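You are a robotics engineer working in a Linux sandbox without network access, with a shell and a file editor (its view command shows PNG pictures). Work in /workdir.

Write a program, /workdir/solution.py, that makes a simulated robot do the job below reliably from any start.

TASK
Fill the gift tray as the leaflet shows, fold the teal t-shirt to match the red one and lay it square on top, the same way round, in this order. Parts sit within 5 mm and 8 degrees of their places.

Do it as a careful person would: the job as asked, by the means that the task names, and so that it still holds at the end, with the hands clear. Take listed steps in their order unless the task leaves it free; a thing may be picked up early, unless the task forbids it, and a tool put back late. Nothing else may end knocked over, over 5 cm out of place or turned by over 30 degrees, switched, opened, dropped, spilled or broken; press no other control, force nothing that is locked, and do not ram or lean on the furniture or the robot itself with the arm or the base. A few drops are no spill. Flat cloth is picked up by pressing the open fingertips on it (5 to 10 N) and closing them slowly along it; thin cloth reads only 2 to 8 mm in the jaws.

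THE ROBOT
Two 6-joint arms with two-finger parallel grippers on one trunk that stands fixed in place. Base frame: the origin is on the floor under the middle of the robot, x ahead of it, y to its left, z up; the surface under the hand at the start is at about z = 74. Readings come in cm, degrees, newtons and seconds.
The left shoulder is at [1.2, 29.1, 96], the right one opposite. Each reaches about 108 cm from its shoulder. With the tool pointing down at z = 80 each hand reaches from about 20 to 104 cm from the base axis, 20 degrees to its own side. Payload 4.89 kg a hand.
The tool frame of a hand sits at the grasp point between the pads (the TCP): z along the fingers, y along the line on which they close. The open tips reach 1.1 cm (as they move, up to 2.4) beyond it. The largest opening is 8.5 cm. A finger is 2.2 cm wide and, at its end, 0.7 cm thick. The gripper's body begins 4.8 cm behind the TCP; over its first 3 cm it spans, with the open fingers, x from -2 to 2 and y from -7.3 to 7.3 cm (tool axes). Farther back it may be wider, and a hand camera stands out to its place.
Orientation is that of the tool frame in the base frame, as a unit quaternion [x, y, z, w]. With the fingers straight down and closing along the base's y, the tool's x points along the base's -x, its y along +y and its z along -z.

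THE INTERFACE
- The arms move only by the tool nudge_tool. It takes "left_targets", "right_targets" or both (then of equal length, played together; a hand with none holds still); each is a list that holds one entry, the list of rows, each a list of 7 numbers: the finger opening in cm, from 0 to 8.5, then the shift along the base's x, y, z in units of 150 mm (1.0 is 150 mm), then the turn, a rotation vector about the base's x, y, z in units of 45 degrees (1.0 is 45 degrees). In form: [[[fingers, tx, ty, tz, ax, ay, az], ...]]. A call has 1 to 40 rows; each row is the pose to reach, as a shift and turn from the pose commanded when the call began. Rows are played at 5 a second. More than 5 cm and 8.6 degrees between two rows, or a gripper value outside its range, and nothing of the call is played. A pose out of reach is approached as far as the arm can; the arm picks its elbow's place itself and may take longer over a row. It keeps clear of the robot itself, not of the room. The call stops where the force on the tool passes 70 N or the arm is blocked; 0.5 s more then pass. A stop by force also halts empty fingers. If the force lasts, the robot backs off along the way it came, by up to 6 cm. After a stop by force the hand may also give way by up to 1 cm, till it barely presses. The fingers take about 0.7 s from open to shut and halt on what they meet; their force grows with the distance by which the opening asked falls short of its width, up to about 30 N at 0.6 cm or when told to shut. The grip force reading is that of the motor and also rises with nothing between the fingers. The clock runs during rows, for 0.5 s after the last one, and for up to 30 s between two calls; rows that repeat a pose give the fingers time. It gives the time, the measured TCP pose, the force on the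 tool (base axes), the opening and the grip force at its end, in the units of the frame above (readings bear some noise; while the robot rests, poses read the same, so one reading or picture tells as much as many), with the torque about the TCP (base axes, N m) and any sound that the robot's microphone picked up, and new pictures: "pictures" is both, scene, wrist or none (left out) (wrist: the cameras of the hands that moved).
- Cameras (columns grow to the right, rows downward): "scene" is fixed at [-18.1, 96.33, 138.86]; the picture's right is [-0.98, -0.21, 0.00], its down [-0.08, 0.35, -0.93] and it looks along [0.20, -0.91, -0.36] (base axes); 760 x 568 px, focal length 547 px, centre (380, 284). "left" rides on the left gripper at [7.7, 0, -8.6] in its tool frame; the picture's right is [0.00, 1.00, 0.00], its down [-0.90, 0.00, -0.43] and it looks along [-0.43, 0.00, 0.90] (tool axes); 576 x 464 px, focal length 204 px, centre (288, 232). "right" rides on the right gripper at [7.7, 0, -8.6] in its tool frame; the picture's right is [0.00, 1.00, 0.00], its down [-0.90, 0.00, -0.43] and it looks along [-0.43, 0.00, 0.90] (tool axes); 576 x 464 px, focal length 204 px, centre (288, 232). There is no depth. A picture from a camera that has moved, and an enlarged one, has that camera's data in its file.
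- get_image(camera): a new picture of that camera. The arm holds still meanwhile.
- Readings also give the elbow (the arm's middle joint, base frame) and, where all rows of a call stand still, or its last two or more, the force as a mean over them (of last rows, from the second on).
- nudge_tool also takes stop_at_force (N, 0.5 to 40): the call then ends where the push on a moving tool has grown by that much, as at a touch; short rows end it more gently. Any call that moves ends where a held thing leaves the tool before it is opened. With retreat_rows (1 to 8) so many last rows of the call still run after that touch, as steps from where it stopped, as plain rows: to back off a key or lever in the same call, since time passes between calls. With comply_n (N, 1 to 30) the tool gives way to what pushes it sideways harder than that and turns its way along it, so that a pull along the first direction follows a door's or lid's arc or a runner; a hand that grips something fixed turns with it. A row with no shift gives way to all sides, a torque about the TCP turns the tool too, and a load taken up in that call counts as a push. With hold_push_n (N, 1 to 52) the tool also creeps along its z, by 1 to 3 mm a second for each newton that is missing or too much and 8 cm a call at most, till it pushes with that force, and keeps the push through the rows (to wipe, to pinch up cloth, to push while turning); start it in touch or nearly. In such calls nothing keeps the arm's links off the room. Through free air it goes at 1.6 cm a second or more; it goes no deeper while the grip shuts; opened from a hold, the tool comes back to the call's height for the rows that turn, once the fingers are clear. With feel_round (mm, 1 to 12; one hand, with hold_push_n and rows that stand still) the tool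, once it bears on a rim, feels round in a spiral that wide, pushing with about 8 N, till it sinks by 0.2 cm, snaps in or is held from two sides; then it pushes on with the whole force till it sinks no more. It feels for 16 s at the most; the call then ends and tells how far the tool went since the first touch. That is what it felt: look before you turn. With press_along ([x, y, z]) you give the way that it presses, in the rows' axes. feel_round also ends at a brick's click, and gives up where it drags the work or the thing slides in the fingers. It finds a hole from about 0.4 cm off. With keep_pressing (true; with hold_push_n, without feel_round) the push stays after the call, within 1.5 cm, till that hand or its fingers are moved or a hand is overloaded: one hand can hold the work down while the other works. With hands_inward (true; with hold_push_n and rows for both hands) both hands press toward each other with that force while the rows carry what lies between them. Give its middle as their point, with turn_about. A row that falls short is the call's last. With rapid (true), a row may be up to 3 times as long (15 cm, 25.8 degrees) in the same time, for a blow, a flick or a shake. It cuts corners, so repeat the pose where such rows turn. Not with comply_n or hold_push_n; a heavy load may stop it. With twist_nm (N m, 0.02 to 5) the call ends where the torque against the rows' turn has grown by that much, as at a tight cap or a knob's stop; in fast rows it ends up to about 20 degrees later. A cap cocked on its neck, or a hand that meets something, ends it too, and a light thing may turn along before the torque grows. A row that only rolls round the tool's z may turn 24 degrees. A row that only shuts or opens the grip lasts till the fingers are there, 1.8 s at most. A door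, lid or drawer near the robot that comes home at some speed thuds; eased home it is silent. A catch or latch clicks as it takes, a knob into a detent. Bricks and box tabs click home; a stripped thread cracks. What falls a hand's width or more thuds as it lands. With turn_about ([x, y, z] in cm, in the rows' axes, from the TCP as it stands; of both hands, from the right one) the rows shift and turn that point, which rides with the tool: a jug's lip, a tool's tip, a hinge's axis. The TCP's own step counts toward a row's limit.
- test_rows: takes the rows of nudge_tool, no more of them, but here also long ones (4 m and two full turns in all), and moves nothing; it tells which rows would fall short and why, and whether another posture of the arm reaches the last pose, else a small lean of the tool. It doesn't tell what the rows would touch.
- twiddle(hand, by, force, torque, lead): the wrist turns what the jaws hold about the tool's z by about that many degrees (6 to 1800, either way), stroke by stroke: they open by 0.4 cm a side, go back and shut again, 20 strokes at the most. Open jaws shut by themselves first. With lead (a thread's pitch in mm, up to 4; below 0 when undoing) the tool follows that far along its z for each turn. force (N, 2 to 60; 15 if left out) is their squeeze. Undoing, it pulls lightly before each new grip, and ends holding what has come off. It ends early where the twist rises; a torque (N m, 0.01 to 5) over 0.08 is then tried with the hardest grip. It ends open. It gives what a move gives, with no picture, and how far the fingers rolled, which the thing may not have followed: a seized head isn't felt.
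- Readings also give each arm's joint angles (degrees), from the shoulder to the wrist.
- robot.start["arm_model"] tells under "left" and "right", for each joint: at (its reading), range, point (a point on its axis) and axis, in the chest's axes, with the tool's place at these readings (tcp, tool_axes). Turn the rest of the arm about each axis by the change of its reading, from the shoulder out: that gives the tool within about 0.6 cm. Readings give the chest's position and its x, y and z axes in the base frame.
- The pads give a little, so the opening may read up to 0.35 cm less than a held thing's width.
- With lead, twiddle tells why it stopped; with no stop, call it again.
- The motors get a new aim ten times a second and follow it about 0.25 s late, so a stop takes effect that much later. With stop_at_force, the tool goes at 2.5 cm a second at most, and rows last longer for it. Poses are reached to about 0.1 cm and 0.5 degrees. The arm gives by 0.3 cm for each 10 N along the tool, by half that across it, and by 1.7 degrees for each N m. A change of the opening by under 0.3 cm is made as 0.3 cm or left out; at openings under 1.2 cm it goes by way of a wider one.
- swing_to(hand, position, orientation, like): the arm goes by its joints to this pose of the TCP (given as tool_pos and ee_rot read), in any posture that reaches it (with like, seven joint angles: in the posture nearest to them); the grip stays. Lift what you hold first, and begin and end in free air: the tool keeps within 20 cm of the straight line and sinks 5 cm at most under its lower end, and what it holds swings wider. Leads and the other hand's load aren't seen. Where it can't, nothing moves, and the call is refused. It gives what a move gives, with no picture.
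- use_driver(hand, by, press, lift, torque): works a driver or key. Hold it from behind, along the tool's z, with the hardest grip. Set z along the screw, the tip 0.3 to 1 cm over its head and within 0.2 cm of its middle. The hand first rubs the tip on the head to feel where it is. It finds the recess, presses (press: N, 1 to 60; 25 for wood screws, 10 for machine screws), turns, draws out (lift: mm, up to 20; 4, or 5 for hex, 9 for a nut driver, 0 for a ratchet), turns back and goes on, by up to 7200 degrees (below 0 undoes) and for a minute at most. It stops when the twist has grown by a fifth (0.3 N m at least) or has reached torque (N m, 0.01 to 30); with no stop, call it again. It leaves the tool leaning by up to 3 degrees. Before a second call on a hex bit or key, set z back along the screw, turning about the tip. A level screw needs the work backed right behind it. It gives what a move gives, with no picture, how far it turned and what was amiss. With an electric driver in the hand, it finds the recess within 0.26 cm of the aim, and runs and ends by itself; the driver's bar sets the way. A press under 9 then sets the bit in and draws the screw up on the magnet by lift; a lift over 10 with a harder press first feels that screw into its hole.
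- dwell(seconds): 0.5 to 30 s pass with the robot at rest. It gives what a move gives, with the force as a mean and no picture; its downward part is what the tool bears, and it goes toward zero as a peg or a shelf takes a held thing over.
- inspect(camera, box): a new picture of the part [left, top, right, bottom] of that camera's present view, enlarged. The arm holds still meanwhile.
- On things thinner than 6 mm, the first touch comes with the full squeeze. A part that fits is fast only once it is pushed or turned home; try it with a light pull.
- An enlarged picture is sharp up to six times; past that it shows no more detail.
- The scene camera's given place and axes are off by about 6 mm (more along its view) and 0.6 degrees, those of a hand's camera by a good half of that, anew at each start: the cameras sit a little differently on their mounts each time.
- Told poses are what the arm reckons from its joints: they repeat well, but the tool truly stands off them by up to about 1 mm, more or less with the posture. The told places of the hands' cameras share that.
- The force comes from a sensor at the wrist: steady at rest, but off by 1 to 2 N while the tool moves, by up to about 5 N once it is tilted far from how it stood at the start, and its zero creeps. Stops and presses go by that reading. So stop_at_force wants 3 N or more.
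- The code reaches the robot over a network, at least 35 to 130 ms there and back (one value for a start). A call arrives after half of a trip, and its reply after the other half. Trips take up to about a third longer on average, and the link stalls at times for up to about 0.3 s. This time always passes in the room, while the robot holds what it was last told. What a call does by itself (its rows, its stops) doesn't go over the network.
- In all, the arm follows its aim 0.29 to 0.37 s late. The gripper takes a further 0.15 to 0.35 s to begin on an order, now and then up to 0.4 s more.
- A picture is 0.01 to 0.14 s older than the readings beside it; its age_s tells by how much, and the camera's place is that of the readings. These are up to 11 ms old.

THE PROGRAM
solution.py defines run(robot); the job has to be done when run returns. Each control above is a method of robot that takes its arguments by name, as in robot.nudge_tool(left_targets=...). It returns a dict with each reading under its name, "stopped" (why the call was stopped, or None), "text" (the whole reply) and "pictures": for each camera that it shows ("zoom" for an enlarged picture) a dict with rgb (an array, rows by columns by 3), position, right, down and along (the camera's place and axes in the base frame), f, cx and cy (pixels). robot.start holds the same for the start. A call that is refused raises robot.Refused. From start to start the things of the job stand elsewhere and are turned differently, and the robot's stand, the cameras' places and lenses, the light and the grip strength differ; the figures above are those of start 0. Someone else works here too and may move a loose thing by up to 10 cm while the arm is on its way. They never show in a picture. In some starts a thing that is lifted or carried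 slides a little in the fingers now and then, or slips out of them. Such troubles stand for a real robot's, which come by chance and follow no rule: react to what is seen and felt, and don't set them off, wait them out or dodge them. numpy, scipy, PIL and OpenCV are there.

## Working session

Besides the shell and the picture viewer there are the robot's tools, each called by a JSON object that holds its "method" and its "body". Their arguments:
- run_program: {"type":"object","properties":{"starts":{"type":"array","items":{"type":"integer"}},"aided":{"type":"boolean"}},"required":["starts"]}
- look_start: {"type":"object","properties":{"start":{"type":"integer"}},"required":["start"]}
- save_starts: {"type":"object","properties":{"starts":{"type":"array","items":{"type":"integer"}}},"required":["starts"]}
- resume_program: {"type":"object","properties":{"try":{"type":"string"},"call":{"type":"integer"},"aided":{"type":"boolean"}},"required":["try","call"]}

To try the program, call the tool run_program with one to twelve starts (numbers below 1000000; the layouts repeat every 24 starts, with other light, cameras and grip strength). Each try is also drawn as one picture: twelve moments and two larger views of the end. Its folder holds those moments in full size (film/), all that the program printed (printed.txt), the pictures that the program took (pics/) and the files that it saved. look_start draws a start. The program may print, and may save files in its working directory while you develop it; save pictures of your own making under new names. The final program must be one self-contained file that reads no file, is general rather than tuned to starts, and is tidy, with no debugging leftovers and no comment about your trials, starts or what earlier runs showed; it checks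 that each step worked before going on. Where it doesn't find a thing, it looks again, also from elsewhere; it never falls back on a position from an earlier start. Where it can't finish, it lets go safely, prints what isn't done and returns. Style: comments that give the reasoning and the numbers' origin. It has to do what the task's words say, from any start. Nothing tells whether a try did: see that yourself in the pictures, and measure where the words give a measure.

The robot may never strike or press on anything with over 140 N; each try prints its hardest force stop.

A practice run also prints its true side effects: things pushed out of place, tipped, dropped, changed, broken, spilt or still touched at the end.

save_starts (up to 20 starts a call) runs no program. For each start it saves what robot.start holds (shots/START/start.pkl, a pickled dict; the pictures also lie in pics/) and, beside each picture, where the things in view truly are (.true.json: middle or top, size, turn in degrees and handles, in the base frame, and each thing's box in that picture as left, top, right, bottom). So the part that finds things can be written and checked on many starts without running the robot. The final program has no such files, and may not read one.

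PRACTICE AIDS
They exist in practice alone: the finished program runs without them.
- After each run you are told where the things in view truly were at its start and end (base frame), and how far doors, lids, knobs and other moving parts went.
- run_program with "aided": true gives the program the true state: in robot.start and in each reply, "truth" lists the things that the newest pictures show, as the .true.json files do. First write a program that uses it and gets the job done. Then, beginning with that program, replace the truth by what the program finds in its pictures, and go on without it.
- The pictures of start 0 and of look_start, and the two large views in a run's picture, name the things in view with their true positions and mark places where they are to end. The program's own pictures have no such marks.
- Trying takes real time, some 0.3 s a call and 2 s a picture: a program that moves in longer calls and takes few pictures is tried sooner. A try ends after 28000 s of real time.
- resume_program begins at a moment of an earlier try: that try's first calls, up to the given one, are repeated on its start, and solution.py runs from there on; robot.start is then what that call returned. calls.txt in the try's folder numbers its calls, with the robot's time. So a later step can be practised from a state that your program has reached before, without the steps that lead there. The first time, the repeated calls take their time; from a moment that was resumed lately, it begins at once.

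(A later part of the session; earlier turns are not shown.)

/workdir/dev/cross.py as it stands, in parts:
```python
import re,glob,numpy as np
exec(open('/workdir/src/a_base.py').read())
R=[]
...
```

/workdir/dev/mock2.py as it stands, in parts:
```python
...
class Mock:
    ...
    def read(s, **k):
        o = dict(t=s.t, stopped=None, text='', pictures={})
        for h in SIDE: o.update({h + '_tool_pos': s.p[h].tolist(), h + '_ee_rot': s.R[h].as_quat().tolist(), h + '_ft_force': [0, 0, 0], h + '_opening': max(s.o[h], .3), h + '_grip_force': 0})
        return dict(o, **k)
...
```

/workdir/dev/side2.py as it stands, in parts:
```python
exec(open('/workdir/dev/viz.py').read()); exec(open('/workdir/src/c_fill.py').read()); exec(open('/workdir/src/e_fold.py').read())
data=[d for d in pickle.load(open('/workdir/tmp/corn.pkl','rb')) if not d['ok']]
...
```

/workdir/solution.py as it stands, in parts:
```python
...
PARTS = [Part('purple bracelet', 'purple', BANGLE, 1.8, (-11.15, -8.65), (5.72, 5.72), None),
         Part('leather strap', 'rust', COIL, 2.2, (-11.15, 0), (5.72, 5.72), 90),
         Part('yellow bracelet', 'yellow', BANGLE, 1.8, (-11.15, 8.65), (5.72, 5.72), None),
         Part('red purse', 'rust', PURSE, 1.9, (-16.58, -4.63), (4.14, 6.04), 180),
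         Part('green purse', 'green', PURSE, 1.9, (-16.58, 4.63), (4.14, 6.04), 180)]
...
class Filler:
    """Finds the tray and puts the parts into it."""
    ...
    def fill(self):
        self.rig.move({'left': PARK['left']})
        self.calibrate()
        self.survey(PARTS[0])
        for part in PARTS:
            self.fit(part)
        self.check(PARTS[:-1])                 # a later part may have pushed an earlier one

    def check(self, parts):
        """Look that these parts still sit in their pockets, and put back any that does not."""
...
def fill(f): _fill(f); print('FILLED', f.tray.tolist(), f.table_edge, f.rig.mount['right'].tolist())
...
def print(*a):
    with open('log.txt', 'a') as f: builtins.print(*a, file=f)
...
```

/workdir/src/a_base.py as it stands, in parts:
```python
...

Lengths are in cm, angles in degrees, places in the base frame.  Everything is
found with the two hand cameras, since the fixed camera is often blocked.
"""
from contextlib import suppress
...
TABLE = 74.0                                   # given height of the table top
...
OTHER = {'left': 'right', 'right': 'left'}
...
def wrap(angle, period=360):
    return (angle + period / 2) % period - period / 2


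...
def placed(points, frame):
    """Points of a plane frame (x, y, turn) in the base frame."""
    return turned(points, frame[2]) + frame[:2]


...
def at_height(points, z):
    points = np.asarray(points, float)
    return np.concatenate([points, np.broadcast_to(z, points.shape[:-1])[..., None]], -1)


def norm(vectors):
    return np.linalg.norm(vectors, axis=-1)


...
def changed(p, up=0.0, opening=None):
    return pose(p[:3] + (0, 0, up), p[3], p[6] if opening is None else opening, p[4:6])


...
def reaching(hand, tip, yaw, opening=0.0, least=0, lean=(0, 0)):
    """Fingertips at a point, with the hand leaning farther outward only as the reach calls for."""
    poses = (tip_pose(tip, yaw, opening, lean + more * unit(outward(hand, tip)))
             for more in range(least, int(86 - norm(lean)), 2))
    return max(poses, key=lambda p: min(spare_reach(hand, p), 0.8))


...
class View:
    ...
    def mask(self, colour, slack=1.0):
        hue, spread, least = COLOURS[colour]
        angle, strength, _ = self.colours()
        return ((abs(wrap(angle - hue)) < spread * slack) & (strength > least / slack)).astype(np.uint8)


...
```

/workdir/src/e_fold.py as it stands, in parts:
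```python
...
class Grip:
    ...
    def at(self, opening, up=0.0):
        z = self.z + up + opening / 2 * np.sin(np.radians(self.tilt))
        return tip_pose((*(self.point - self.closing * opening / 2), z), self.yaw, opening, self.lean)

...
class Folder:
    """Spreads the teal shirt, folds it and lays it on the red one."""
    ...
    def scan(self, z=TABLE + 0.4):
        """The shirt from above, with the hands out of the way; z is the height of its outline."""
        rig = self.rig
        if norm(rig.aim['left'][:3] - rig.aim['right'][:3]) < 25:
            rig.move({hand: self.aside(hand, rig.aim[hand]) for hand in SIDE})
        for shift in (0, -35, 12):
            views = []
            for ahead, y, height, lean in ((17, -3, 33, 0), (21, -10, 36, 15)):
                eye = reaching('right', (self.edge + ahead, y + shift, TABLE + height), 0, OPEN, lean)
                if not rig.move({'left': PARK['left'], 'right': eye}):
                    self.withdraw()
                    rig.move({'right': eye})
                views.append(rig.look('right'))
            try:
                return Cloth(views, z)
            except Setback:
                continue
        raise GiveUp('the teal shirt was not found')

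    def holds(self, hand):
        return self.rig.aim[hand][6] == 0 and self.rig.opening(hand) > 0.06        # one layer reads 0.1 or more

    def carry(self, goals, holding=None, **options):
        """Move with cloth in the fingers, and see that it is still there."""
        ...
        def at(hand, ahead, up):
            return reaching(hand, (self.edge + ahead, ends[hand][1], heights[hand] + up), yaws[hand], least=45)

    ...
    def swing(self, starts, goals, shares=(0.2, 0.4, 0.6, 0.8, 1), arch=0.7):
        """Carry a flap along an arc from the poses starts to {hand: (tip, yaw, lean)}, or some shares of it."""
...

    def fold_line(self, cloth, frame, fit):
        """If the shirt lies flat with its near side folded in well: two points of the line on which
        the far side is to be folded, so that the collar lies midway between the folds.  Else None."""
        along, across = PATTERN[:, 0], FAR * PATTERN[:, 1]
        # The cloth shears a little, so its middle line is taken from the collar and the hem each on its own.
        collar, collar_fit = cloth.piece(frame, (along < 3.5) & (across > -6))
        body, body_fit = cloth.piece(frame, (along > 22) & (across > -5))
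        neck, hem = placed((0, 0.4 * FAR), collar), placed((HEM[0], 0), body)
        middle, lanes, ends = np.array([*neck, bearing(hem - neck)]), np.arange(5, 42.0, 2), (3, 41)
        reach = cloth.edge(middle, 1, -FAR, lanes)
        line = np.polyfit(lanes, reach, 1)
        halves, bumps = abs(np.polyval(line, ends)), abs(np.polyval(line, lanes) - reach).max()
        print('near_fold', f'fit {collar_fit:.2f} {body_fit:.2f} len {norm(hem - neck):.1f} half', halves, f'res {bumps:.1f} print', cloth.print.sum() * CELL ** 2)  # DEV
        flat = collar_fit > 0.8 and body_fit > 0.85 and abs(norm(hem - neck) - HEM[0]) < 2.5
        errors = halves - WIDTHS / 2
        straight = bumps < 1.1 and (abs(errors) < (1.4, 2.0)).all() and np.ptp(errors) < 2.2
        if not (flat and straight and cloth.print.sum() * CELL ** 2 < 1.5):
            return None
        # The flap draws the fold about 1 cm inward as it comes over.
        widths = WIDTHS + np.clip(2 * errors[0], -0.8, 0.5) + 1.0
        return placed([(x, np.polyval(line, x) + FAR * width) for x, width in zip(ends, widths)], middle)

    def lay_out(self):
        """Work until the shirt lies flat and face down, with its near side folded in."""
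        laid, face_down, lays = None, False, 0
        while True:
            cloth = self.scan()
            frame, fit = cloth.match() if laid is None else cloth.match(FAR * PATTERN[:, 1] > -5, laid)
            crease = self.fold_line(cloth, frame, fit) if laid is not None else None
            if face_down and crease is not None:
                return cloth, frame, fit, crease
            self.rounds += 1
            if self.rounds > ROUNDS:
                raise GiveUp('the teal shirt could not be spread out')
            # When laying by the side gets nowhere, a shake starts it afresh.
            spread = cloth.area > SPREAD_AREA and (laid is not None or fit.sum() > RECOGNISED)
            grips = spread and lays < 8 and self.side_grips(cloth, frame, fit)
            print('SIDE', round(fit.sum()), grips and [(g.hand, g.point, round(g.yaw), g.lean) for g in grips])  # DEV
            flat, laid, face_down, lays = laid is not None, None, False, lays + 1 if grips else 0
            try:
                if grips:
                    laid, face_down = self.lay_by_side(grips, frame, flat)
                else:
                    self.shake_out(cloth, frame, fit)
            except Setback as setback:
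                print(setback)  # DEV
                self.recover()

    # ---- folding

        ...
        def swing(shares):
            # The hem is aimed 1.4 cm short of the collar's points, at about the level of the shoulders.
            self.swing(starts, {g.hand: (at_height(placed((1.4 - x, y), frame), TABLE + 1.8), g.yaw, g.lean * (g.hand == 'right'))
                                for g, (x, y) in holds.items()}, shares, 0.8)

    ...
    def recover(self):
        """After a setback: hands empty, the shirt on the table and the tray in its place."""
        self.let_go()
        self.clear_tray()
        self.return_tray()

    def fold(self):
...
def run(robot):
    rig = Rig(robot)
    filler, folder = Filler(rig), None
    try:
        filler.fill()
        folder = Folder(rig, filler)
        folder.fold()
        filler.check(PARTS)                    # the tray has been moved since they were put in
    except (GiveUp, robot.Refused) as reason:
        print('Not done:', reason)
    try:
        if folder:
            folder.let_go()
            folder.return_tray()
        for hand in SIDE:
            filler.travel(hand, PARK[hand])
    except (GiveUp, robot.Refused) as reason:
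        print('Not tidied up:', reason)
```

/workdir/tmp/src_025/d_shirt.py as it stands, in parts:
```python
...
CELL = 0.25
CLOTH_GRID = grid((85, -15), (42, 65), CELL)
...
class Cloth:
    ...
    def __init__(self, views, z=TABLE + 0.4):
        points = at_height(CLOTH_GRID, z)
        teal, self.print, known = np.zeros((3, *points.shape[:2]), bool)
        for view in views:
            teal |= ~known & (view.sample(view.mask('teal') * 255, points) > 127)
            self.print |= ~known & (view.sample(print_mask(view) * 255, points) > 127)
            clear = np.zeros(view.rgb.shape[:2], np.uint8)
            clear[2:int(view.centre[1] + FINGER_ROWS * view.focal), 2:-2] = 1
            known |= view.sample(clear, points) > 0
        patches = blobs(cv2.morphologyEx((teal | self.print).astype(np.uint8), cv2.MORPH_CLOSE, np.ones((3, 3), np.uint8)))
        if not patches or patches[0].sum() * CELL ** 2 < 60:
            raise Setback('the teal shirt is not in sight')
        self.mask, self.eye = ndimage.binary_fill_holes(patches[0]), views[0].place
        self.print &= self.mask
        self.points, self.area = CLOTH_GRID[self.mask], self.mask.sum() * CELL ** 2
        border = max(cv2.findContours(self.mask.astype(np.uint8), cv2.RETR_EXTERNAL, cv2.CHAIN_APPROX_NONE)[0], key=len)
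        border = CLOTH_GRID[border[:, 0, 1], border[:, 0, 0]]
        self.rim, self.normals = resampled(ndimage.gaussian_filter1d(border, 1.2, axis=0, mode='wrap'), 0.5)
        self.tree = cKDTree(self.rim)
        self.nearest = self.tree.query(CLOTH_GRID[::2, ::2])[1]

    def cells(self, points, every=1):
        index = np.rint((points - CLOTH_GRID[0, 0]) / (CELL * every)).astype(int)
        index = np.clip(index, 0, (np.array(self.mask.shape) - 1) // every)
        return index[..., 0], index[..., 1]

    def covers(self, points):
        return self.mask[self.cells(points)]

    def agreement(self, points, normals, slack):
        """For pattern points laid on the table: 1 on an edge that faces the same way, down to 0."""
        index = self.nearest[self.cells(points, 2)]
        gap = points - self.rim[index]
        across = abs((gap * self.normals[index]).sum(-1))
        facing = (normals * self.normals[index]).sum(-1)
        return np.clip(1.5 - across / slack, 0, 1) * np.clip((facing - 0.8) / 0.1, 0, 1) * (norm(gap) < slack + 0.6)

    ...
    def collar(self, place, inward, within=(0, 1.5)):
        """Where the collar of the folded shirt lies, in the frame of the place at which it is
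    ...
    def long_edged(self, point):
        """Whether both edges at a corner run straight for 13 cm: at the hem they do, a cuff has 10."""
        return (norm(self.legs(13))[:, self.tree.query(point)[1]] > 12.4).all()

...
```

View /workdir/tmp/m2.png

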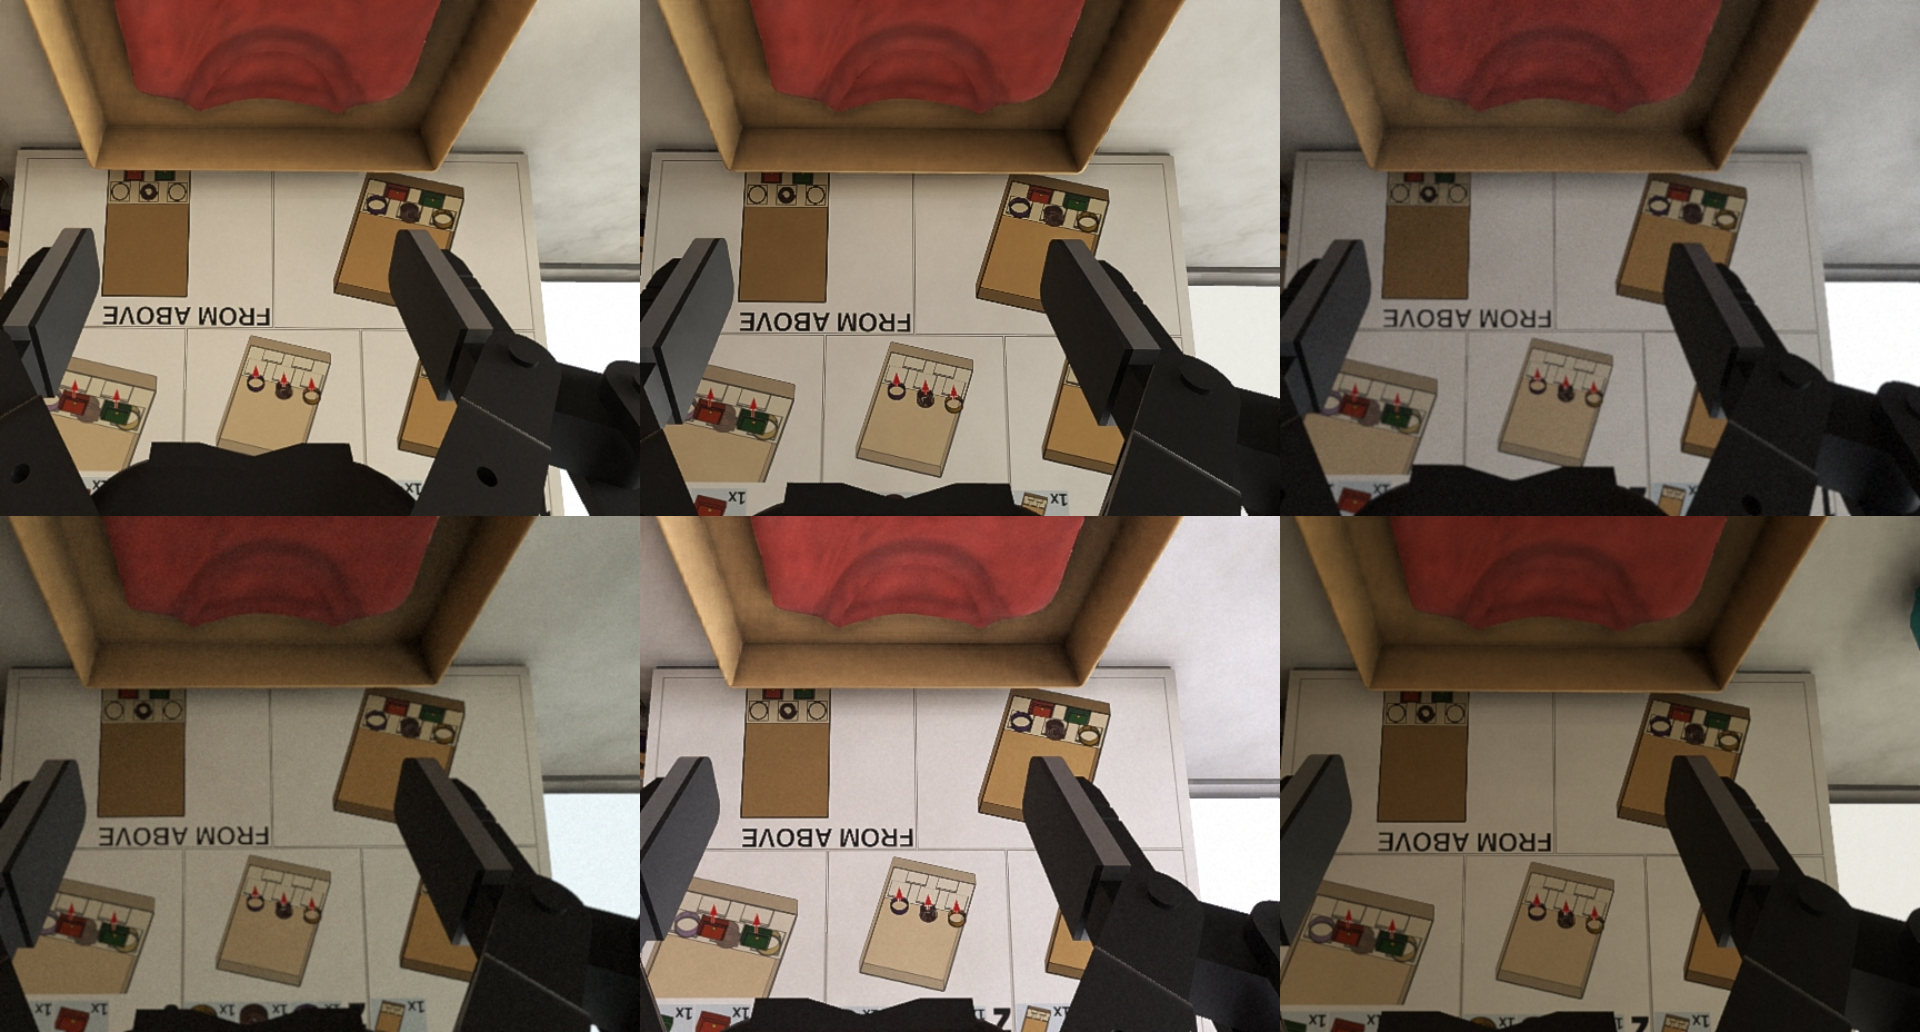

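```bash
cd /workdir; python3 - <<'EOF'
def sub(path, old, new):
    s=open(path).read(); assert s.count(old)==1,(path,old[:60],s.count(old)); open(path,'w').write(s.replace(old,new))
A,D,E='src/a_base.py','src/d_shirt.py','src/e_fold.py'
sub(E,'''            except Setback as setback:
                print(setback)  # DEV
                self.recover()

    # ---- folding''','''            except Setback:
                print(sys.exc_info()[1])  # DEV
                self.recover()

    # ---- folding''')
sub(E,'''    filler, folder = Filler(rig), None
    try:
        filler.fill()
        folder = Folder(rig, filler)
        folder.fold()
        filler.check(PARTS)                    # the tray has been moved since they were put in
    except (GiveUp, robot.Refused) as reason:
        print('Not done:', reason)
''','''    filler, folder = Filler(rig), None
    to_do = ['fill the tray', 'fold the teal shirt onto the red one', 'check the parts']
    try:
        filler.fill()
        to_do.pop(0)
        folder = Folder(rig, filler)
        folder.fold()
        to_do.pop(0)
        filler.check(PARTS)                    # the tray has been moved since they were put in
    except (GiveUp, robot.Refused) as reason:
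        print(f'Not done: {"; ".join(to_do)} ({reason})')
''')
sub(A,'''Lengths are in cm, angles in degrees, places in the base frame.  Everything is
found with the two hand cameras, since the fixed camera is often blocked.
''','''1. The right hand sets the five parts into their pockets, in the leaflet's order.
2. The shirt is hung by its corners and laid down until its outline can be told, then
   laid by one side until it lies flat and face down.
3. Both sides are folded in and the hem is brought up to the collar.
4. Only the right hand reaches the tray, so the tray is drawn up to the folded shirt, both
   hands turn the shirt over onto the red one, and the tray is put back.
Every step is looked at afterwards; a fold that is not neat is shaken out and made again.

Lengths are in cm, angles in degrees, places in the base frame.  Everything is
found with the two hand cameras, since the fixed camera is often blocked.
''')
EOF
cat > final.sh <<'EOF'
#!/bin/sh
cd /workdir; cat src/*.py | grep -v '# DEV' > solution.py; python3 -c "exec(open('solution.py').read())" && echo final built
EOF
chmod +x final.sh; python3 dev/mock2.py 0 | tail -2; ./final.sh; python3 -m pyflakes solution.py 2>&1 | head; grep -n "print(\|open(\|OPT\|peek\|truth\|sys\." solution.py; awk 'length>125' solution.py | wc -l; wc -l solution.py; grep -n -i "run \|start\b\|trial\|earlier" solution.py | grep "#\|\"\"\"" ; cp solution.py tmp/final_028.py; cp -r src tmp/src_028
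```

```text
ENDED the fold is not neat
== state 0 59.7 t 346
final built
python3.13: No module named pyflakes
1540:        print(f'Not done: {"; ".join(to_do)} ({reason})')
1548:        print('Not tidied up:', reason)
4
1548 solution.py
298:    """Points of a top view; its rows run along x and its columns along y."""
418:            return np.concatenate(gaps + [trial[3:] / 0.4])    # mounts are off by about 0.4 cm and degrees
772:        self.check(PARTS[:-1])                 # a later part may have pushed an earlier one
945:        """Whether both edges at a corner run straight for 13 cm: at the hem they do, a cuff has 10."""
1523:                if self.rounds > ROUNDS - 7:   # too few are left for a new start
```

```bash
cd /workdir; python3 - <<'EOF'
import ast,re,collections
s=open('solution.py').read(); t=ast.parse(s)
words=collections.Counter(n.id if isinstance(n,ast.Name) else n.attr for n in ast.walk(t) if isinstance(n,(ast.Name,ast.Attribute)) and isinstance(n.ctx,ast.Load))
for n in ast.walk(t):
    if isinstance(n,(ast.FunctionDef,ast.ClassDef)) and not words[n.name] and not n.name.startswith('__'): print('unused def',n.name)
    if isinstance(n,ast.Attribute) and isinstance(n.ctx,ast.Store) and not words[n.attr]: print('unused attr',n.attr)
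    if isinstance(n,ast.FunctionDef):
        loads={m.id for m in ast.walk(n) if isinstance(m,ast.Name) and isinstance(m.ctx,ast.Load)}
        for m in ast.walk(n):
            if isinstance(m,ast.Name) and isinstance(m.ctx,ast.Store) and m.id not in loads and m.id!='_': print('unused local',n.name,m.id)
            if isinstance(m,ast.arg) and m.arg not in loads and m.arg not in('self','_'): print('unused arg',n.name,m.arg)
for n in t.body:
    if isinstance(n,ast.Assign):
        for m in ast.walk(n):
            if isinstance(m,ast.Name) and isinstance(m.ctx,ast.Store) and not words[m.id]: print('unused global',m.id)
EOF
awk 'length>125 {print FILENAME": "FNR": "$0}' solution.py
```

```text
unused def covers
unused arg fold_line fit
solution.py: 904:             frames = np.vstack([near, frames[(norm(frames[:, :2] - near[:2]) < 9) & (abs(wrap(frames[:, 2] - near[2])) < 20)]])
solution.py: 1245:             corners += [(hand, point, inward) for hand in (('left', 'right') if cloth.long_edged(point) else ('right', 'left'))]
solution.py: 1419:         self.carry({g.hand: [changed(g.at(0), 1), reaching(g.hand, at_height(placed(hold, frame), TABLE + 1.5), g.yaw, lean=g.lean)]
solution.py: 1425:             self.swing(starts, {g.hand: (at_height(placed((1.4 - x, y), frame), TABLE + 1.8), g.yaw, g.lean * (g.hand == 'right'))
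```

```bash
cd /workdir; python3 - <<'EOF'
def sub(path, old, new):
    s=open(path).read(); assert s.count(old)==1,(path,old[:60],s.count(old)); open(path,'w').write(s.replace(old,new))
A,D,E='src/a_base.py','src/d_shirt.py','src/e_fold.py'
sub(D,'''    def cells(self, points, every=1):
        index = np.rint((points - CLOTH_GRID[0, 0]) / (CELL * every)).astype(int)
        index = np.clip(index, 0, (np.array(self.mask.shape) - 1) // every)
        return index[..., 0], index[..., 1]

    def covers(self, points):
        return self.mask[self.cells(points)]

''','')
sub(D,'''        self.nearest = self.tree.query(CLOTH_GRID[::2, ::2])[1]
''','''        self.nearest = self.tree.query(CLOTH_GRID[::2, ::2])[1]      # a table of the nearest rim point, for speed
''')
sub(D,'''        index = self.nearest[self.cells(points, 2)]
''','''        cell = np.clip(np.rint((points - CLOTH_GRID[0, 0]) / (2 * CELL)).astype(int), 0, np.array(self.nearest.shape) - 1)
        index = self.nearest[cell[..., 0], cell[..., 1]]
''')
sub(D,'''            frames = np.vstack([near, frames[(norm(frames[:, :2] - near[:2]) < 9) & (abs(wrap(frames[:, 2] - near[2])) < 20)]])
''','''            close = (norm(frames[:, :2] - near[:2]) < 9) & (abs(wrap(frames[:, 2] - near[2])) < 20)
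            frames = np.vstack([near, frames[close]])
''')
sub(E,"def fold_line(self, cloth, frame, fit):","def fold_line(self, cloth, frame):")
sub(E,"self.fold_line(cloth, frame, fit)","self.fold_line(cloth, frame)")
sub(E,'''            corners += [(hand, point, inward) for hand in (('left', 'right') if cloth.long_edged(point) else ('right', 'left'))]
''','''            first = 'left' if cloth.long_edged(point) else 'right'
            corners += [(hand, point, inward) for hand in (first, OTHER[first])]
''')
sub(E,'''        self.carry({g.hand: [changed(g.at(0), 1), reaching(g.hand, at_height(placed(hold, frame), TABLE + 1.5), g.yaw, lean=g.lean)]
                    for g, hold in holds.items()}, step=3)
        starts = dict(self.rig.aim)
''','''        starts = {g.hand: reaching(g.hand, at_height(placed(hold, frame), TABLE + 1.5), g.yaw, lean=g.lean)
                  for g, hold in holds.items()}
        self.carry({g.hand: [changed(g.at(0), 1), starts[g.hand]] for g in grips}, step=3)
''')
sub(E,'''            self.swing(starts, {g.hand: (at_height(placed((1.4 - x, y), frame), TABLE + 1.8), g.yaw, g.lean * (g.hand == 'right'))
                                for g, (x, y) in holds.items()}, shares, 0.8)
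''','''            ends = {g: at_height(placed((1.4 - x, y), frame), TABLE + 1.8) for g, (x, y) in holds.items()}
            self.swing(starts, {g.hand: (ends[g], g.yaw, g.lean * (g.hand == 'right')) for g in grips}, shares, 0.8)
''')
EOF
python3 dev/mock2.py 0 | tail -12; ./final.sh; cp solution.py tmp/final_028.py; cp src/*.py tmp/src_028/
```

```text
near_fold fit 1.00 1.00 len 43.1 half [10.2  8.5] res 0.0 print 0.125
far [('right', array([91.5, -5.3]), 79, array([ 3. , 14.7])), ('left', array([81.4, 23.7]), -86, array([ 0., -0.]))]
box [69.1  3.1 92.1] [42.9 19.5] 0.917
collar fit 0.71 [-0.1 -0. ] 0.9
collar fit 0.73 [-0.4  3.6] 3.4
half frame [70.4 17.9 92.1] collar [-0.1 -0. ] drift [-0.4  3.6]
box [69.5  7.3 92.2] [22.2 18.7] 0.998
box [69.5  7.3 92.2] [22.2 18.7] 0.998
box [ 70.5 -20.   92.1] [19.7 16.7] 0.996
the fold is not neat
ENDED the fold is not neat
== state 0 59.7 t 346
final built
```

```bash
cd /workdir; sed -n '/def check_edges/,$p' solution.py
```

```text
    def check_edges(self, limit):
        """Look that the shirt's edges lie this near to the red one's; returns the cloth, its frame and its size."""
        self.filler.follow_tray()
        tray = self.filler.tray
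        self.filler.travel('right', over('right', placed(PILE_MIDDLE, tray) - (2, 0), TABLE + 29))
        view = self.rig.look('right')
        cloth = Cloth([view], PILE_TOP + 2)     # the parcel is over 3 cm thick
        frame, size = self.neat_box(cloth, tray[2], PILE_SIZE)
        corners = np.array([(1, 1), (1, -1), (-1, 1), (-1, -1)]) / 2
        off = local(placed(corners * size, frame), tray) - PILE_MIDDLE - corners * PILE_SIZE
        if abs(off).max() > limit:
            raise Setback('the shirt does not lie square on the red one')
        return cloth, frame, size

    def check_pile(self):
        """Look that the shirt lies neatly on the red one, printed front up.  The limits are the
        task's, less a margin for the cloth's uneven height, which shifts its outline in the picture."""
        cloth, frame, size = self.check_edges(2.0)
        # A hem that sticks out makes a step in a side.  It lies lower, so 1.5 cm look like 1.25.
        sides = [abs(cloth.edge(frame, 1, sign, np.arange(2 - size[0] / 2, size[0] / 2 - 2.4))) for sign in (1, -1)]
        step = max(abs(side[2:] - side[:-2]).max() for side in sides)
        collar = abs(cloth.collar(placed((size[0] / 2, 0), frame), frame[2] + 180)[1])
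        if step > 1.25 or cloth.area < 0.89 * size.prod():
            raise Setback('something sticks out of the folded shirt')
        if collar > 1.7 or cloth.print.sum() * CELL ** 2 < 40:             # the print covers 60 cm2
            raise Setback('the collar does not show in the middle on top')

    # ---- putting things right

    def clear_tray(self):
        """Lift the shirt off the tray, if any of it lies there."""
        for _ in range(3):
            cloth = self.scan(TABLE + 1.5)
            if (abs(local(cloth.points, self.filler.tray)) - TRAY_HALF).max(1).min() > -0.5:
                return
            # The fingers need a firm floor and cloth all round.
            room = np.minimum(self.firm_floor(cloth.points), cloth.tree.query(cloth.points)[0] + 2)
            self.rig.move(PARK)
            with suppress(Setback):
                self.take_top_layer(cloth.points[np.argmax(room)], 0, (2.4, 1.2, 0))
            self.let_go()

    def return_tray(self):
        if self.tray_home is not None:
            self.filler.slide_tray(self.tray_home)
            self.tray_home = None

    def recover(self):
        """After a setback: hands empty, the shirt on the table and the tray in its place."""
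        self.let_go()
        self.clear_tray()
        self.return_tray()

    def fold(self):
        while True:
            try:
                self.fold_far_side(*self.lay_out())
                self.fold_in_half()
                self.put_in_tray()
                self.check_pile()
                self.return_tray()
                self.check_edges(2.5)
                return
            except Setback as setback:
                if self.rounds > ROUNDS - 7:   # too few are left for a new start
                    raise GiveUp(str(setback))
                self.recover()


def run(robot):
    rig = Rig(robot)
    filler, folder = Filler(rig), None
    to_do = ['fill the tray', 'fold the teal shirt onto the red one', 'check the parts']
    try:
        filler.fill()
        to_do.pop(0)
        folder = Folder(rig, filler)
        folder.fold()
        to_do.pop(0)
        filler.check(PARTS)                    # the tray has been moved since they were put in
    except (GiveUp, robot.Refused) as reason:
        print(f'Not done: {"; ".join(to_do)} ({reason})')
    try:
        if folder:
            folder.let_go()
            folder.return_tray()
        for hand in SIDE:
            filler.travel(hand, PARK[hand])
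    except (GiveUp, robot.Refused) as reason:
        print('Not tidied up:', reason)
```

{"method": "run_program", "body": {"starts": [100,101,102,103,104,105,106,107,108,109,110,111], "aided": false}}

```text
start 100: the program ran to its end; ended at 1196 s after 671 calls; force stops 0; side effects: none; picture: runs/028_start100/film.png
truly, at the start (base frame, cm): gift bracelet middle [68.5, -37.9, 74.9], turned -41.0 degrees; coiled leather strap middle [85.2, -37.1, 75.1], turned 3.0 degrees; gift bracelet middle [70.7, -18.3, 74.9], turned 51.0 degrees; coin purse middle [72.8, -28.2, 74.9], turned -158.0 degrees; coin purse middle [73.7, -2.8, 74.9], turned -17.0 degrees; teal t-shirt middle [92.9, -22.1, 77.0], its own corners (two of the hem, then the upper outer ends) [[89.3, -21.5, 74.1], [89.3, -15.7, 74.2], [88.0, -19.7, 76.3], [96.3, -21.6, 74.1]], the middle of its top edge [95.2, -15.3, 74.3], 21% lying open; card gift tray middle [83.5, -58.0, 76.2], turned -90.0 degrees
truly, at the end (base frame, cm): gift bracelet middle [71.8, -48.3, 78.5], turned -43.0 degrees; coiled leather strap middle [71.7, -56.9, 78.7], turned -88.0 degrees; gift bracelet middle [71.4, -65.6, 78.5], turned 49.0 degrees; coin purse middle [66.3, -52.2, 78.5], turned -91.0 degrees; coin purse middle [66.2, -61.4, 78.5], turned -92.0 degrees; teal t-shirt middle [86.8, -57.7, 77.9], its own corners (two of the hem, then the upper outer ends) [[92.8, -57.4, 76.8], [91.9, -62.5, 77.1], [89.7, -58.3, 78.5], [92.1, -54.4, 78.3]], the middle of its top edge [98.7, -57.8, 76.6], 30% lying open; card gift tray middle [82.8, -57.4, 76.2], turned -92.0 degrees; folded red t-shirt middle [88.3, -57.4, 75.4], turned -92.0 degrees

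start 101: the program ran to its end; ended at 2006 s after 1058 calls; force stops 0; side effects: none; picture: runs/028_start101/film.png
truly, at the start (base frame, cm): gift bracelet middle [77.7, -19.6, 74.9], turned -133.0 degrees; coiled leather strap middle [74.3, -30.7, 75.1], turned -94.0 degrees; gift bracelet middle [69.3, -11.1, 74.9], turned -177.0 degrees; coin purse middle [82.0, -8.3, 74.9], turned 85.0 degrees; coin purse middle [83.7, 6.0, 74.9], turned -141.0 degrees; teal t-shirt middle [100.8, -17.3, 77.0], its own corners (two of the hem, then the upper outer ends) [[97.3, -16.3, 74.1], [98.0, -10.4, 74.2], [96.3, -14.2, 76.3], [104.2, -17.1, 74.1]], the middle of its top edge [103.9, -10.8, 74.3], 21% lying open; card gift tray middle [88.5, -53.0, 76.2], turned -90.0 degrees
truly, at the end (base frame, cm): gift bracelet middle [77.0, -43.3, 78.5], turned -156.0 degrees; coiled leather strap middle [76.5, -52.0, 78.7], turned -92.0 degrees; gift bracelet middle [76.1, -60.5, 78.5], turned 162.0 degrees; coin purse middle [71.4, -47.1, 78.5], turned -93.0 degrees; coin purse middle [71.0, -56.3, 78.5], turned -93.0 degrees; teal t-shirt middle [78.3, 3.9, 74.8], its own corners (two of the hem, then the upper outer ends) [[85.5, 23.3, 74.2], [73.2, 22.9, 75.0], [73.4, -10.1, 75.3], [98.2, -3.4, 74.1]], the middle of its top edge [75.5, -15.0, 74.2], 67% lying open; card gift tray middle [87.7, -52.5, 76.2], turned -92.0 degrees; folded red t-shirt middle [93.2, -52.7, 75.4], turned -93.0 degrees
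Not done: fold the teal shirt onto the red one; check the parts (the teal shirt could not be spread out)

start 102: the program ran to its end; ended at 564 s after 348 calls; force stops 0; side effects: none; picture: runs/028_start102/film.png
truly, at the start (base frame, cm): gift bracelet middle [72.8, -30.0, 74.9], turned -19.0 degrees; coiled leather strap middle [83.8, -32.7, 75.1], turned 80.0 degrees; gift bracelet middle [76.8, -8.4, 74.9], turned 91.0 degrees; coin purse middle [71.2, -21.3, 74.9], turned 78.0 degrees; coin purse middle [78.9, 6.4, 74.9], turned 154.0 degrees; teal t-shirt middle [94.6, -11.1, 77.0], its own corners (two of the hem, then the upper outer ends) [[91.6, -8.9, 74.1], [94.3, -3.7, 74.2], [91.4, -6.7, 76.3], [97.8, -12.2, 74.1]], the middle of its top edge [99.7, -6.1, 74.3], 21% lying open; card gift tray middle [88.5, -53.0, 76.2], turned -90.0 degrees
truly, at the end (base frame, cm): gift bracelet middle [77.3, -44.1, 78.5], turned -31.0 degrees; coiled leather strap middle [77.1, -52.7, 78.7], turned -91.0 degrees; gift bracelet middle [76.9, -61.3, 78.5], turned 70.0 degrees; coin purse middle [71.7, -47.9, 78.5], turned -90.0 degrees; coin purse middle [71.6, -57.2, 78.5], turned -90.0 degrees; teal t-shirt middle [92.4, -52.4, 77.8], its own corners (two of the hem, then the upper outer ends) [[101.5, -49.4, 77.3], [100.8, -61.0, 76.9], [93.0, -51.1, 76.9], [98.4, -44.8, 78.8]], the middle of its top edge [104.5, -52.5, 76.6], 30% lying open; card gift tray middle [88.3, -52.9, 76.2], turned -91.0 degrees; folded red t-shirt middle [93.7, -52.9, 75.4], turned -91.0 degrees

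start 103: the program ran to its end; ended at 886 s after 505 calls; force stops 0; side effects: none; picture: runs/028_start103/film.png
truly, at the start (base frame, cm): gift bracelet middle [92.1, -37.4, 74.9], turned 128.0 degrees; coiled leather strap middle [80.6, -38.9, 75.1], turned -102.0 degrees; gift bracelet middle [77.7, -1.4, 74.9], turned 54.0 degrees; coin purse middle [69.5, -20.4, 74.9], turned -95.0 degrees; coin purse middle [78.0, -28.0, 74.9], turned -67.0 degrees; teal t-shirt middle [97.8, -23.3, 77.0], its own corners (two of the hem, then the upper outer ends) [[94.3, -22.5, 74.1], [94.7, -16.6, 74.2], [93.2, -20.5, 76.3], [101.2, -23.1, 74.1]], the middle of its top edge [100.7, -16.7, 74.3], 21% lying open; card gift tray middle [88.5, -58.0, 76.2], turned -90.0 degrees
truly, at the end (base frame, cm): gift bracelet middle [77.4, -49.0, 78.5], turned 107.0 degrees; coiled leather strap middle [77.3, -57.6, 78.7], turned -90.0 degrees; gift bracelet middle [77.0, -66.2, 78.5], turned 33.0 degrees; coin purse middle [71.8, -52.9, 78.5], turned -91.0 degrees; coin purse middle [71.7, -62.1, 78.5], turned -91.0 degrees; teal t-shirt middle [93.1, -57.6, 77.8], its own corners (two of the hem, then the upper outer ends) [[101.4, -56.7, 77.0], [100.6, -63.9, 78.0], [94.5, -58.3, 77.0], [97.7, -54.1, 78.0]], the middle of its top edge [104.9, -58.0, 76.7], 30% lying open; card gift tray middle [88.4, -57.8, 76.2], turned -91.0 degrees

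start 104: the program ran to its end; ended at 1028 s after 596 calls; force stops 0; side effects: none; picture: runs/028_start104/film.png
truly, at the start (base frame, cm): gift bracelet middle [73.6, -34.6, 74.9], turned -70.0 degrees; coiled leather strap middle [85.0, -30.1, 75.1], turned 106.0 degrees; gift bracelet middle [71.4, -22.3, 74.9], turned -95.0 degrees; coin purse middle [81.2, -21.4, 74.9], turned -76.0 degrees; coin purse middle [75.8, -6.6, 74.9], turned 45.0 degrees; teal t-shirt middle [97.8, -14.4, 77.0], its own corners (two of the hem, then the upper outer ends) [[94.1, -14.3, 74.1], [93.3, -8.5, 74.2], [92.6, -12.6, 76.3], [101.0, -13.4, 74.1]], the middle of its top edge [99.2, -7.4, 74.3], 21% lying open
truly, at the end (base frame, cm): gift bracelet middle [77.1, -43.5, 78.5], turned -121.0 degrees; coiled leather strap middle [76.9, -52.0, 78.7], turned -91.0 degrees; gift bracelet middle [76.7, -60.8, 78.5], turned -106.0 degrees; coin purse middle [71.5, -47.3, 78.5], turned -91.0 degrees; coin purse middle [71.3, -56.6, 78.5], turned -92.0 degrees; teal t-shirt middle [92.3, -52.5, 77.6], its own corners (two of the hem, then the upper outer ends) [[99.1, -48.9, 77.5], [99.3, -61.7, 77.3], [96.3, -56.5, 77.6], [98.7, -46.1, 78.3]], the middle of its top edge [104.6, -53.3, 76.7], 32% lying open; card gift tray middle [88.0, -52.5, 76.2], turned -92.0 degrees; folded red t-shirt middle [93.5, -52.5, 75.4], turned -92.0 degrees

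start 105: the program ran to its end; ended at 459 s after 303 calls; force stops 0; side effects: none; picture: runs/028_start105/film.png
truly, at the start (base frame, cm): gift bracelet middle [70.7, -19.5, 74.9], turned -134.0 degrees; coiled leather strap middle [65.7, -33.0, 75.1], turned -120.0 degrees; gift bracelet middle [75.2, -3.8, 74.9], turned -166.0 degrees; coin purse middle [74.2, -38.8, 74.9], turned -38.0 degrees; coin purse middle [90.3, -38.9, 74.9], turned -128.0 degrees; teal t-shirt middle [90.3, -22.4, 77.0], its own corners (two of the hem, then the upper outer ends) [[86.8, -21.4, 74.1], [87.5, -15.6, 74.2], [85.8, -19.4, 76.3], [93.8, -22.2, 74.1]], the middle of its top edge [93.4, -15.9, 74.3], 21% lying open; card gift tray middle [83.5, -58.0, 76.2], turned -90.0 degrees
truly, at the end (base frame, cm): gift bracelet middle [72.3, -48.9, 78.5], turned -154.0 degrees; coiled leather strap middle [72.2, -57.6, 78.7], turned -90.0 degrees; gift bracelet middle [72.1, -66.2, 78.5], turned -177.0 degrees; coin purse middle [66.8, -52.9, 78.5], turned -90.0 degrees; coin purse middle [66.8, -62.1, 78.5], turned -91.0 degrees; teal t-shirt middle [87.7, -57.4, 77.8], its own corners (two of the hem, then the upper outer ends) [[96.0, -57.6, 77.1], [95.8, -63.8, 77.2], [88.8, -57.2, 78.1], [93.3, -55.1, 78.4]], the middle of its top edge [99.5, -57.3, 76.6], 30% lying open; card gift tray middle [83.3, -57.7, 76.2], turned -91.0 degrees; folded red t-shirt middle [88.8, -57.7, 75.4], turned -91.0 degrees

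start 106: the program ran to its end; ended at 568 s after 355 calls; force stops 0; side effects: none; picture: runs/028_start106/film.png
truly, at the start (base frame, cm): gift bracelet middle [80.0, -28.3, 74.9], turned 35.0 degrees; coiled leather strap middle [90.3, -33.1, 75.1], turned 169.0 degrees; gift bracelet middle [82.0, -0.7, 74.9], turned -106.0 degrees; coin purse middle [71.9, -17.1, 74.9], turned 114.0 degrees; coin purse middle [71.0, -9.1, 74.9], turned 24.0 degrees; teal t-shirt middle [96.0, -15.6, 77.0], its own corners (two of the hem, then the upper outer ends) [[92.4, -14.9, 74.1], [92.6, -9.1, 74.2], [91.2, -13.0, 76.3], [99.4, -15.1, 74.1]], the middle of its top edge [98.5, -8.8, 74.3], 21% lying open; card gift tray middle [88.5, -53.0, 76.2], turned -90.0 degrees
truly, at the end (base frame, cm): gift bracelet middle [77.2, -44.0, 78.5], turned 18.0 degrees; coiled leather strap middle [76.7, -52.9, 78.7], turned -89.0 degrees; gift bracelet middle [76.8, -61.3, 78.5], turned -126.0 degrees; coin purse middle [71.7, -47.9, 78.5], turned -91.0 degrees; coin purse middle [71.5, -57.2, 78.5], turned -91.0 degrees; teal t-shirt middle [92.7, -52.3, 77.6], its own corners (two of the hem, then the upper outer ends) [[100.5, -49.5, 77.0], [101.4, -57.5, 77.5], [96.2, -51.9, 77.0], [98.1, -45.6, 78.4]], the middle of its top edge [104.6, -53.2, 76.6], 31% lying open; card gift tray middle [88.2, -52.9, 76.2], turned -91.0 degrees; folded red t-shirt middle [93.6, -53.0, 75.4], turned -92.0 degrees

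start 107: the program ran to its end; ended at 1138 s after 651 calls; force stops 0; side effects: none; picture: runs/028_start107/film.png
truly, at the start (base frame, cm): gift bracelet middle [69.5, -39.3, 74.9], turned -120.0 degrees; coiled leather strap middle [84.1, -38.4, 75.1], turned 81.0 degrees; gift bracelet middle [69.7, -21.1, 74.9], turned 31.0 degrees; coin purse middle [72.2, -30.9, 74.9], turned -33.0 degrees; coin purse middle [72.4, -12.6, 74.9], turned -104.0 degrees; teal t-shirt middle [93.8, -19.5, 77.0], its own corners (two of the hem, then the upper outer ends) [[90.1, -19.2, 74.1], [89.6, -13.4, 74.2], [88.7, -17.5, 76.3], [97.1, -18.7, 74.1]], the middle of its top edge [95.5, -12.6, 74.3], 21% lying open; card gift tray middle [83.5, -58.0, 76.2], turned -90.0 degrees
truly, at the end (base frame, cm): gift bracelet middle [72.2, -48.5, 78.5], turned -171.0 degrees; coiled leather strap middle [72.0, -57.0, 78.7], turned -91.0 degrees; gift bracelet middle [71.6, -65.7, 78.5], turned 29.0 degrees; coin purse middle [66.6, -52.3, 78.5], turned -92.0 degrees; coin purse middle [66.3, -61.6, 78.5], turned -93.0 degrees; teal t-shirt middle [87.6, -57.2, 77.7], its own corners (two of the hem, then the upper outer ends) [[95.2, -55.1, 77.1], [95.6, -62.5, 77.3], [89.0, -56.3, 78.1], [94.1, -53.5, 78.4]], the middle of its top edge [100.2, -58.3, 76.4], 30% lying open; card gift tray middle [83.0, -57.7, 76.2], turned -92.0 degrees; folded red t-shirt middle [88.5, -57.7, 75.4], turned -92.0 degrees

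start 108: the program ran to its end; ended at 1267 s after 730 calls; force stops 0; side effects: none; picture: runs/028_start108/film.png
truly, at the start (base frame, cm): gift bracelet middle [68.3, -41.3, 74.9], turned -66.0 degrees; coiled leather strap middle [81.7, -42.2, 75.1], turned -167.0 degrees; gift bracelet middle [66.1, -25.2, 74.9], turned -131.0 degrees; coin purse middle [74.3, -28.8, 74.9], turned -99.0 degrees; coin purse middle [73.2, -14.1, 74.9], turned 152.0 degrees; teal t-shirt middle [95.1, -25.4, 77.0], its own corners (two of the hem, then the upper outer ends) [[91.5, -25.1, 74.1], [90.8, -19.3, 74.2], [90.0, -23.4, 76.3], [98.4, -24.5, 74.1]], the middle of its top edge [96.7, -18.3, 74.3], 21% lying open; card gift tray middle [83.5, -63.0, 76.2], turned -90.0 degrees
truly, at the end (base frame, cm): gift bracelet middle [72.1, -53.1, 78.5], turned -68.0 degrees; coiled leather strap middle [71.7, -61.7, 78.7], turned -91.0 degrees; gift bracelet middle [71.1, -70.2, 78.5], turned -135.0 degrees; coin purse middle [66.4, -56.8, 78.5], turned -93.0 degrees; coin purse middle [66.0, -66.1, 78.5], turned -92.0 degrees; teal t-shirt middle [87.7, -62.3, 77.7], its own corners (two of the hem, then the upper outer ends) [[96.3, -61.5, 77.1], [94.8, -69.3, 77.9], [89.3, -62.8, 77.6], [92.7, -59.5, 78.6]], the middle of its top edge [99.4, -63.3, 76.6], 30% lying open; card gift tray middle [82.9, -62.3, 76.2], turned -92.0 degrees

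start 109: the program ran to its end; ended at 421 s after 273 calls; force stops 0; side effects: none; picture: runs/028_start109/film.png
truly, at the start (base frame, cm): gift bracelet middle [68.4, -38.4, 74.9], turned -146.0 degrees; coiled leather strap middle [81.8, -40.4, 75.1], turned 147.0 degrees; gift bracelet middle [66.6, -29.4, 74.9], turned -6.0 degrees; coin purse middle [74.5, -30.0, 74.9], turned 97.0 degrees; coin purse middle [66.3, -15.4, 74.9], turned -39.0 degrees; teal t-shirt middle [93.2, -23.6, 77.0], its own corners (two of the hem, then the upper outer ends) [[89.9, -22.0, 74.1], [91.6, -16.4, 74.2], [89.3, -19.8, 76.3], [96.6, -24.0, 74.1]], the middle of its top edge [97.4, -17.7, 74.3], 21% lying open; card gift tray middle [83.5, -58.0, 76.2], turned -90.0 degrees
truly, at the end (base frame, cm): gift bracelet middle [72.4, -49.0, 78.5], turned -145.0 degrees; coiled leather strap middle [72.4, -57.6, 78.7], turned -90.0 degrees; gift bracelet middle [72.2, -66.3, 78.5], turned -7.0 degrees; coin purse middle [67.0, -53.0, 78.5], turned -91.0 degrees; coin purse middle [66.7, -62.2, 78.5], turned -91.0 degrees; teal t-shirt middle [87.8, -57.4, 77.7], its own corners (two of the hem, then the upper outer ends) [[96.2, -55.2, 77.5], [95.2, -63.2, 77.6], [90.6, -55.8, 77.0], [91.4, -53.8, 79.4]], the middle of its top edge [100.1, -57.9, 76.6], 30% lying open; card gift tray middle [83.4, -57.8, 76.2], turned -91.0 degrees; folded red t-shirt middle [88.8, -57.8, 75.4], turned -91.0 degrees

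start 110: the program ran to its end; ended at 530 s after 332 calls; force stops 0; side effects: none; picture: runs/028_start110/film.png
truly, at the start (base frame, cm): gift bracelet middle [83.0, -35.9, 74.9], turned 5.0 degrees; coiled leather strap middle [74.7, -35.3, 75.1], turned 145.0 degrees; gift bracelet middle [69.1, -20.0, 74.9], turned 168.0 degrees; coin purse middle [76.8, -11.8, 74.9], turned 107.0 degrees; coin purse middle [69.1, -3.1, 74.9], turned 138.0 degrees; teal t-shirt middle [91.6, -22.4, 77.0], its own corners (two of the hem, then the upper outer ends) [[88.1, -21.4, 74.1], [88.8, -15.5, 74.2], [87.1, -19.3, 76.3], [95.0, -22.2, 74.1]], the middle of its top edge [94.7, -15.9, 74.3], 21% lying open
truly, at the end (base frame, cm): gift bracelet middle [72.3, -48.9, 78.5], turned 5.0 degrees; coiled leather strap middle [72.0, -57.8, 78.7], turned -91.0 degrees; gift bracelet middle [71.8, -66.1, 78.5], turned 166.0 degrees; coin purse middle [66.7, -52.7, 78.5], turned -91.0 degrees; coin purse middle [66.5, -62.0, 78.5], turned -92.0 degrees; teal t-shirt middle [88.2, -57.3, 77.6], its own corners (two of the hem, then the upper outer ends) [[95.3, -54.4, 77.4], [96.2, -63.2, 77.4], [92.5, -56.2, 77.8], [93.9, -50.3, 78.2]], the middle of its top edge [100.5, -57.5, 76.4], 32% lying open; card gift tray middle [83.2, -57.8, 76.2], turned -91.0 degrees; folded red t-shirt middle [88.7, -57.8, 75.4], turned -91.0 degrees

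start 111: the program ran to its end; ended at 594 s after 385 calls; force stops 0; side effects: none; picture: runs/028_start111/film.png
truly, at the start (base frame, cm): gift bracelet middle [74.0, -37.7, 74.9], turned 4.0 degrees; coiled leather strap middle [82.2, -36.5, 75.1], turned -61.0 degrees; gift bracelet middle [76.9, -28.5, 74.9], turned -179.0 degrees; coin purse middle [67.6, -29.4, 74.9], turned -100.0 degrees; coin purse middle [72.4, -13.2, 74.9], turned -11.0 degrees; teal t-shirt middle [92.3, -21.9, 77.0], its own corners (two of the hem, then the upper outer ends) [[88.6, -22.0, 74.1], [87.5, -16.2, 74.2], [87.0, -20.4, 76.3], [95.5, -20.7, 74.1]], the middle of its top edge [93.2, -14.8, 74.3], 21% lying open; card gift tray middle [83.5, -58.0, 76.2], turned -90.0 degrees
truly, at the end (base frame, cm): gift bracelet middle [72.2, -48.9, 78.5], turned 4.0 degrees; coiled leather strap middle [72.0, -57.6, 78.7], turned -92.0 degrees; gift bracelet middle [71.7, -66.2, 78.5], turned -174.0 degrees; coin purse middle [66.6, -52.8, 78.5], turned -91.0 degrees; coin purse middle [66.5, -62.1, 78.5], turned -91.0 degrees; teal t-shirt middle [88.1, -57.5, 77.6], its own corners (two of the hem, then the upper outer ends) [[97.1, -55.9, 77.3], [96.3, -64.3, 77.4], [88.7, -56.6, 77.2], [94.2, -50.3, 77.9]], the middle of its top edge [100.1, -57.8, 76.5], 29% lying open; card gift tray middle [83.1, -57.8, 76.2], turned -91.0 degrees; folded red t-shirt middle [88.6, -57.8, 75.4], turned -91.0 degrees
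```

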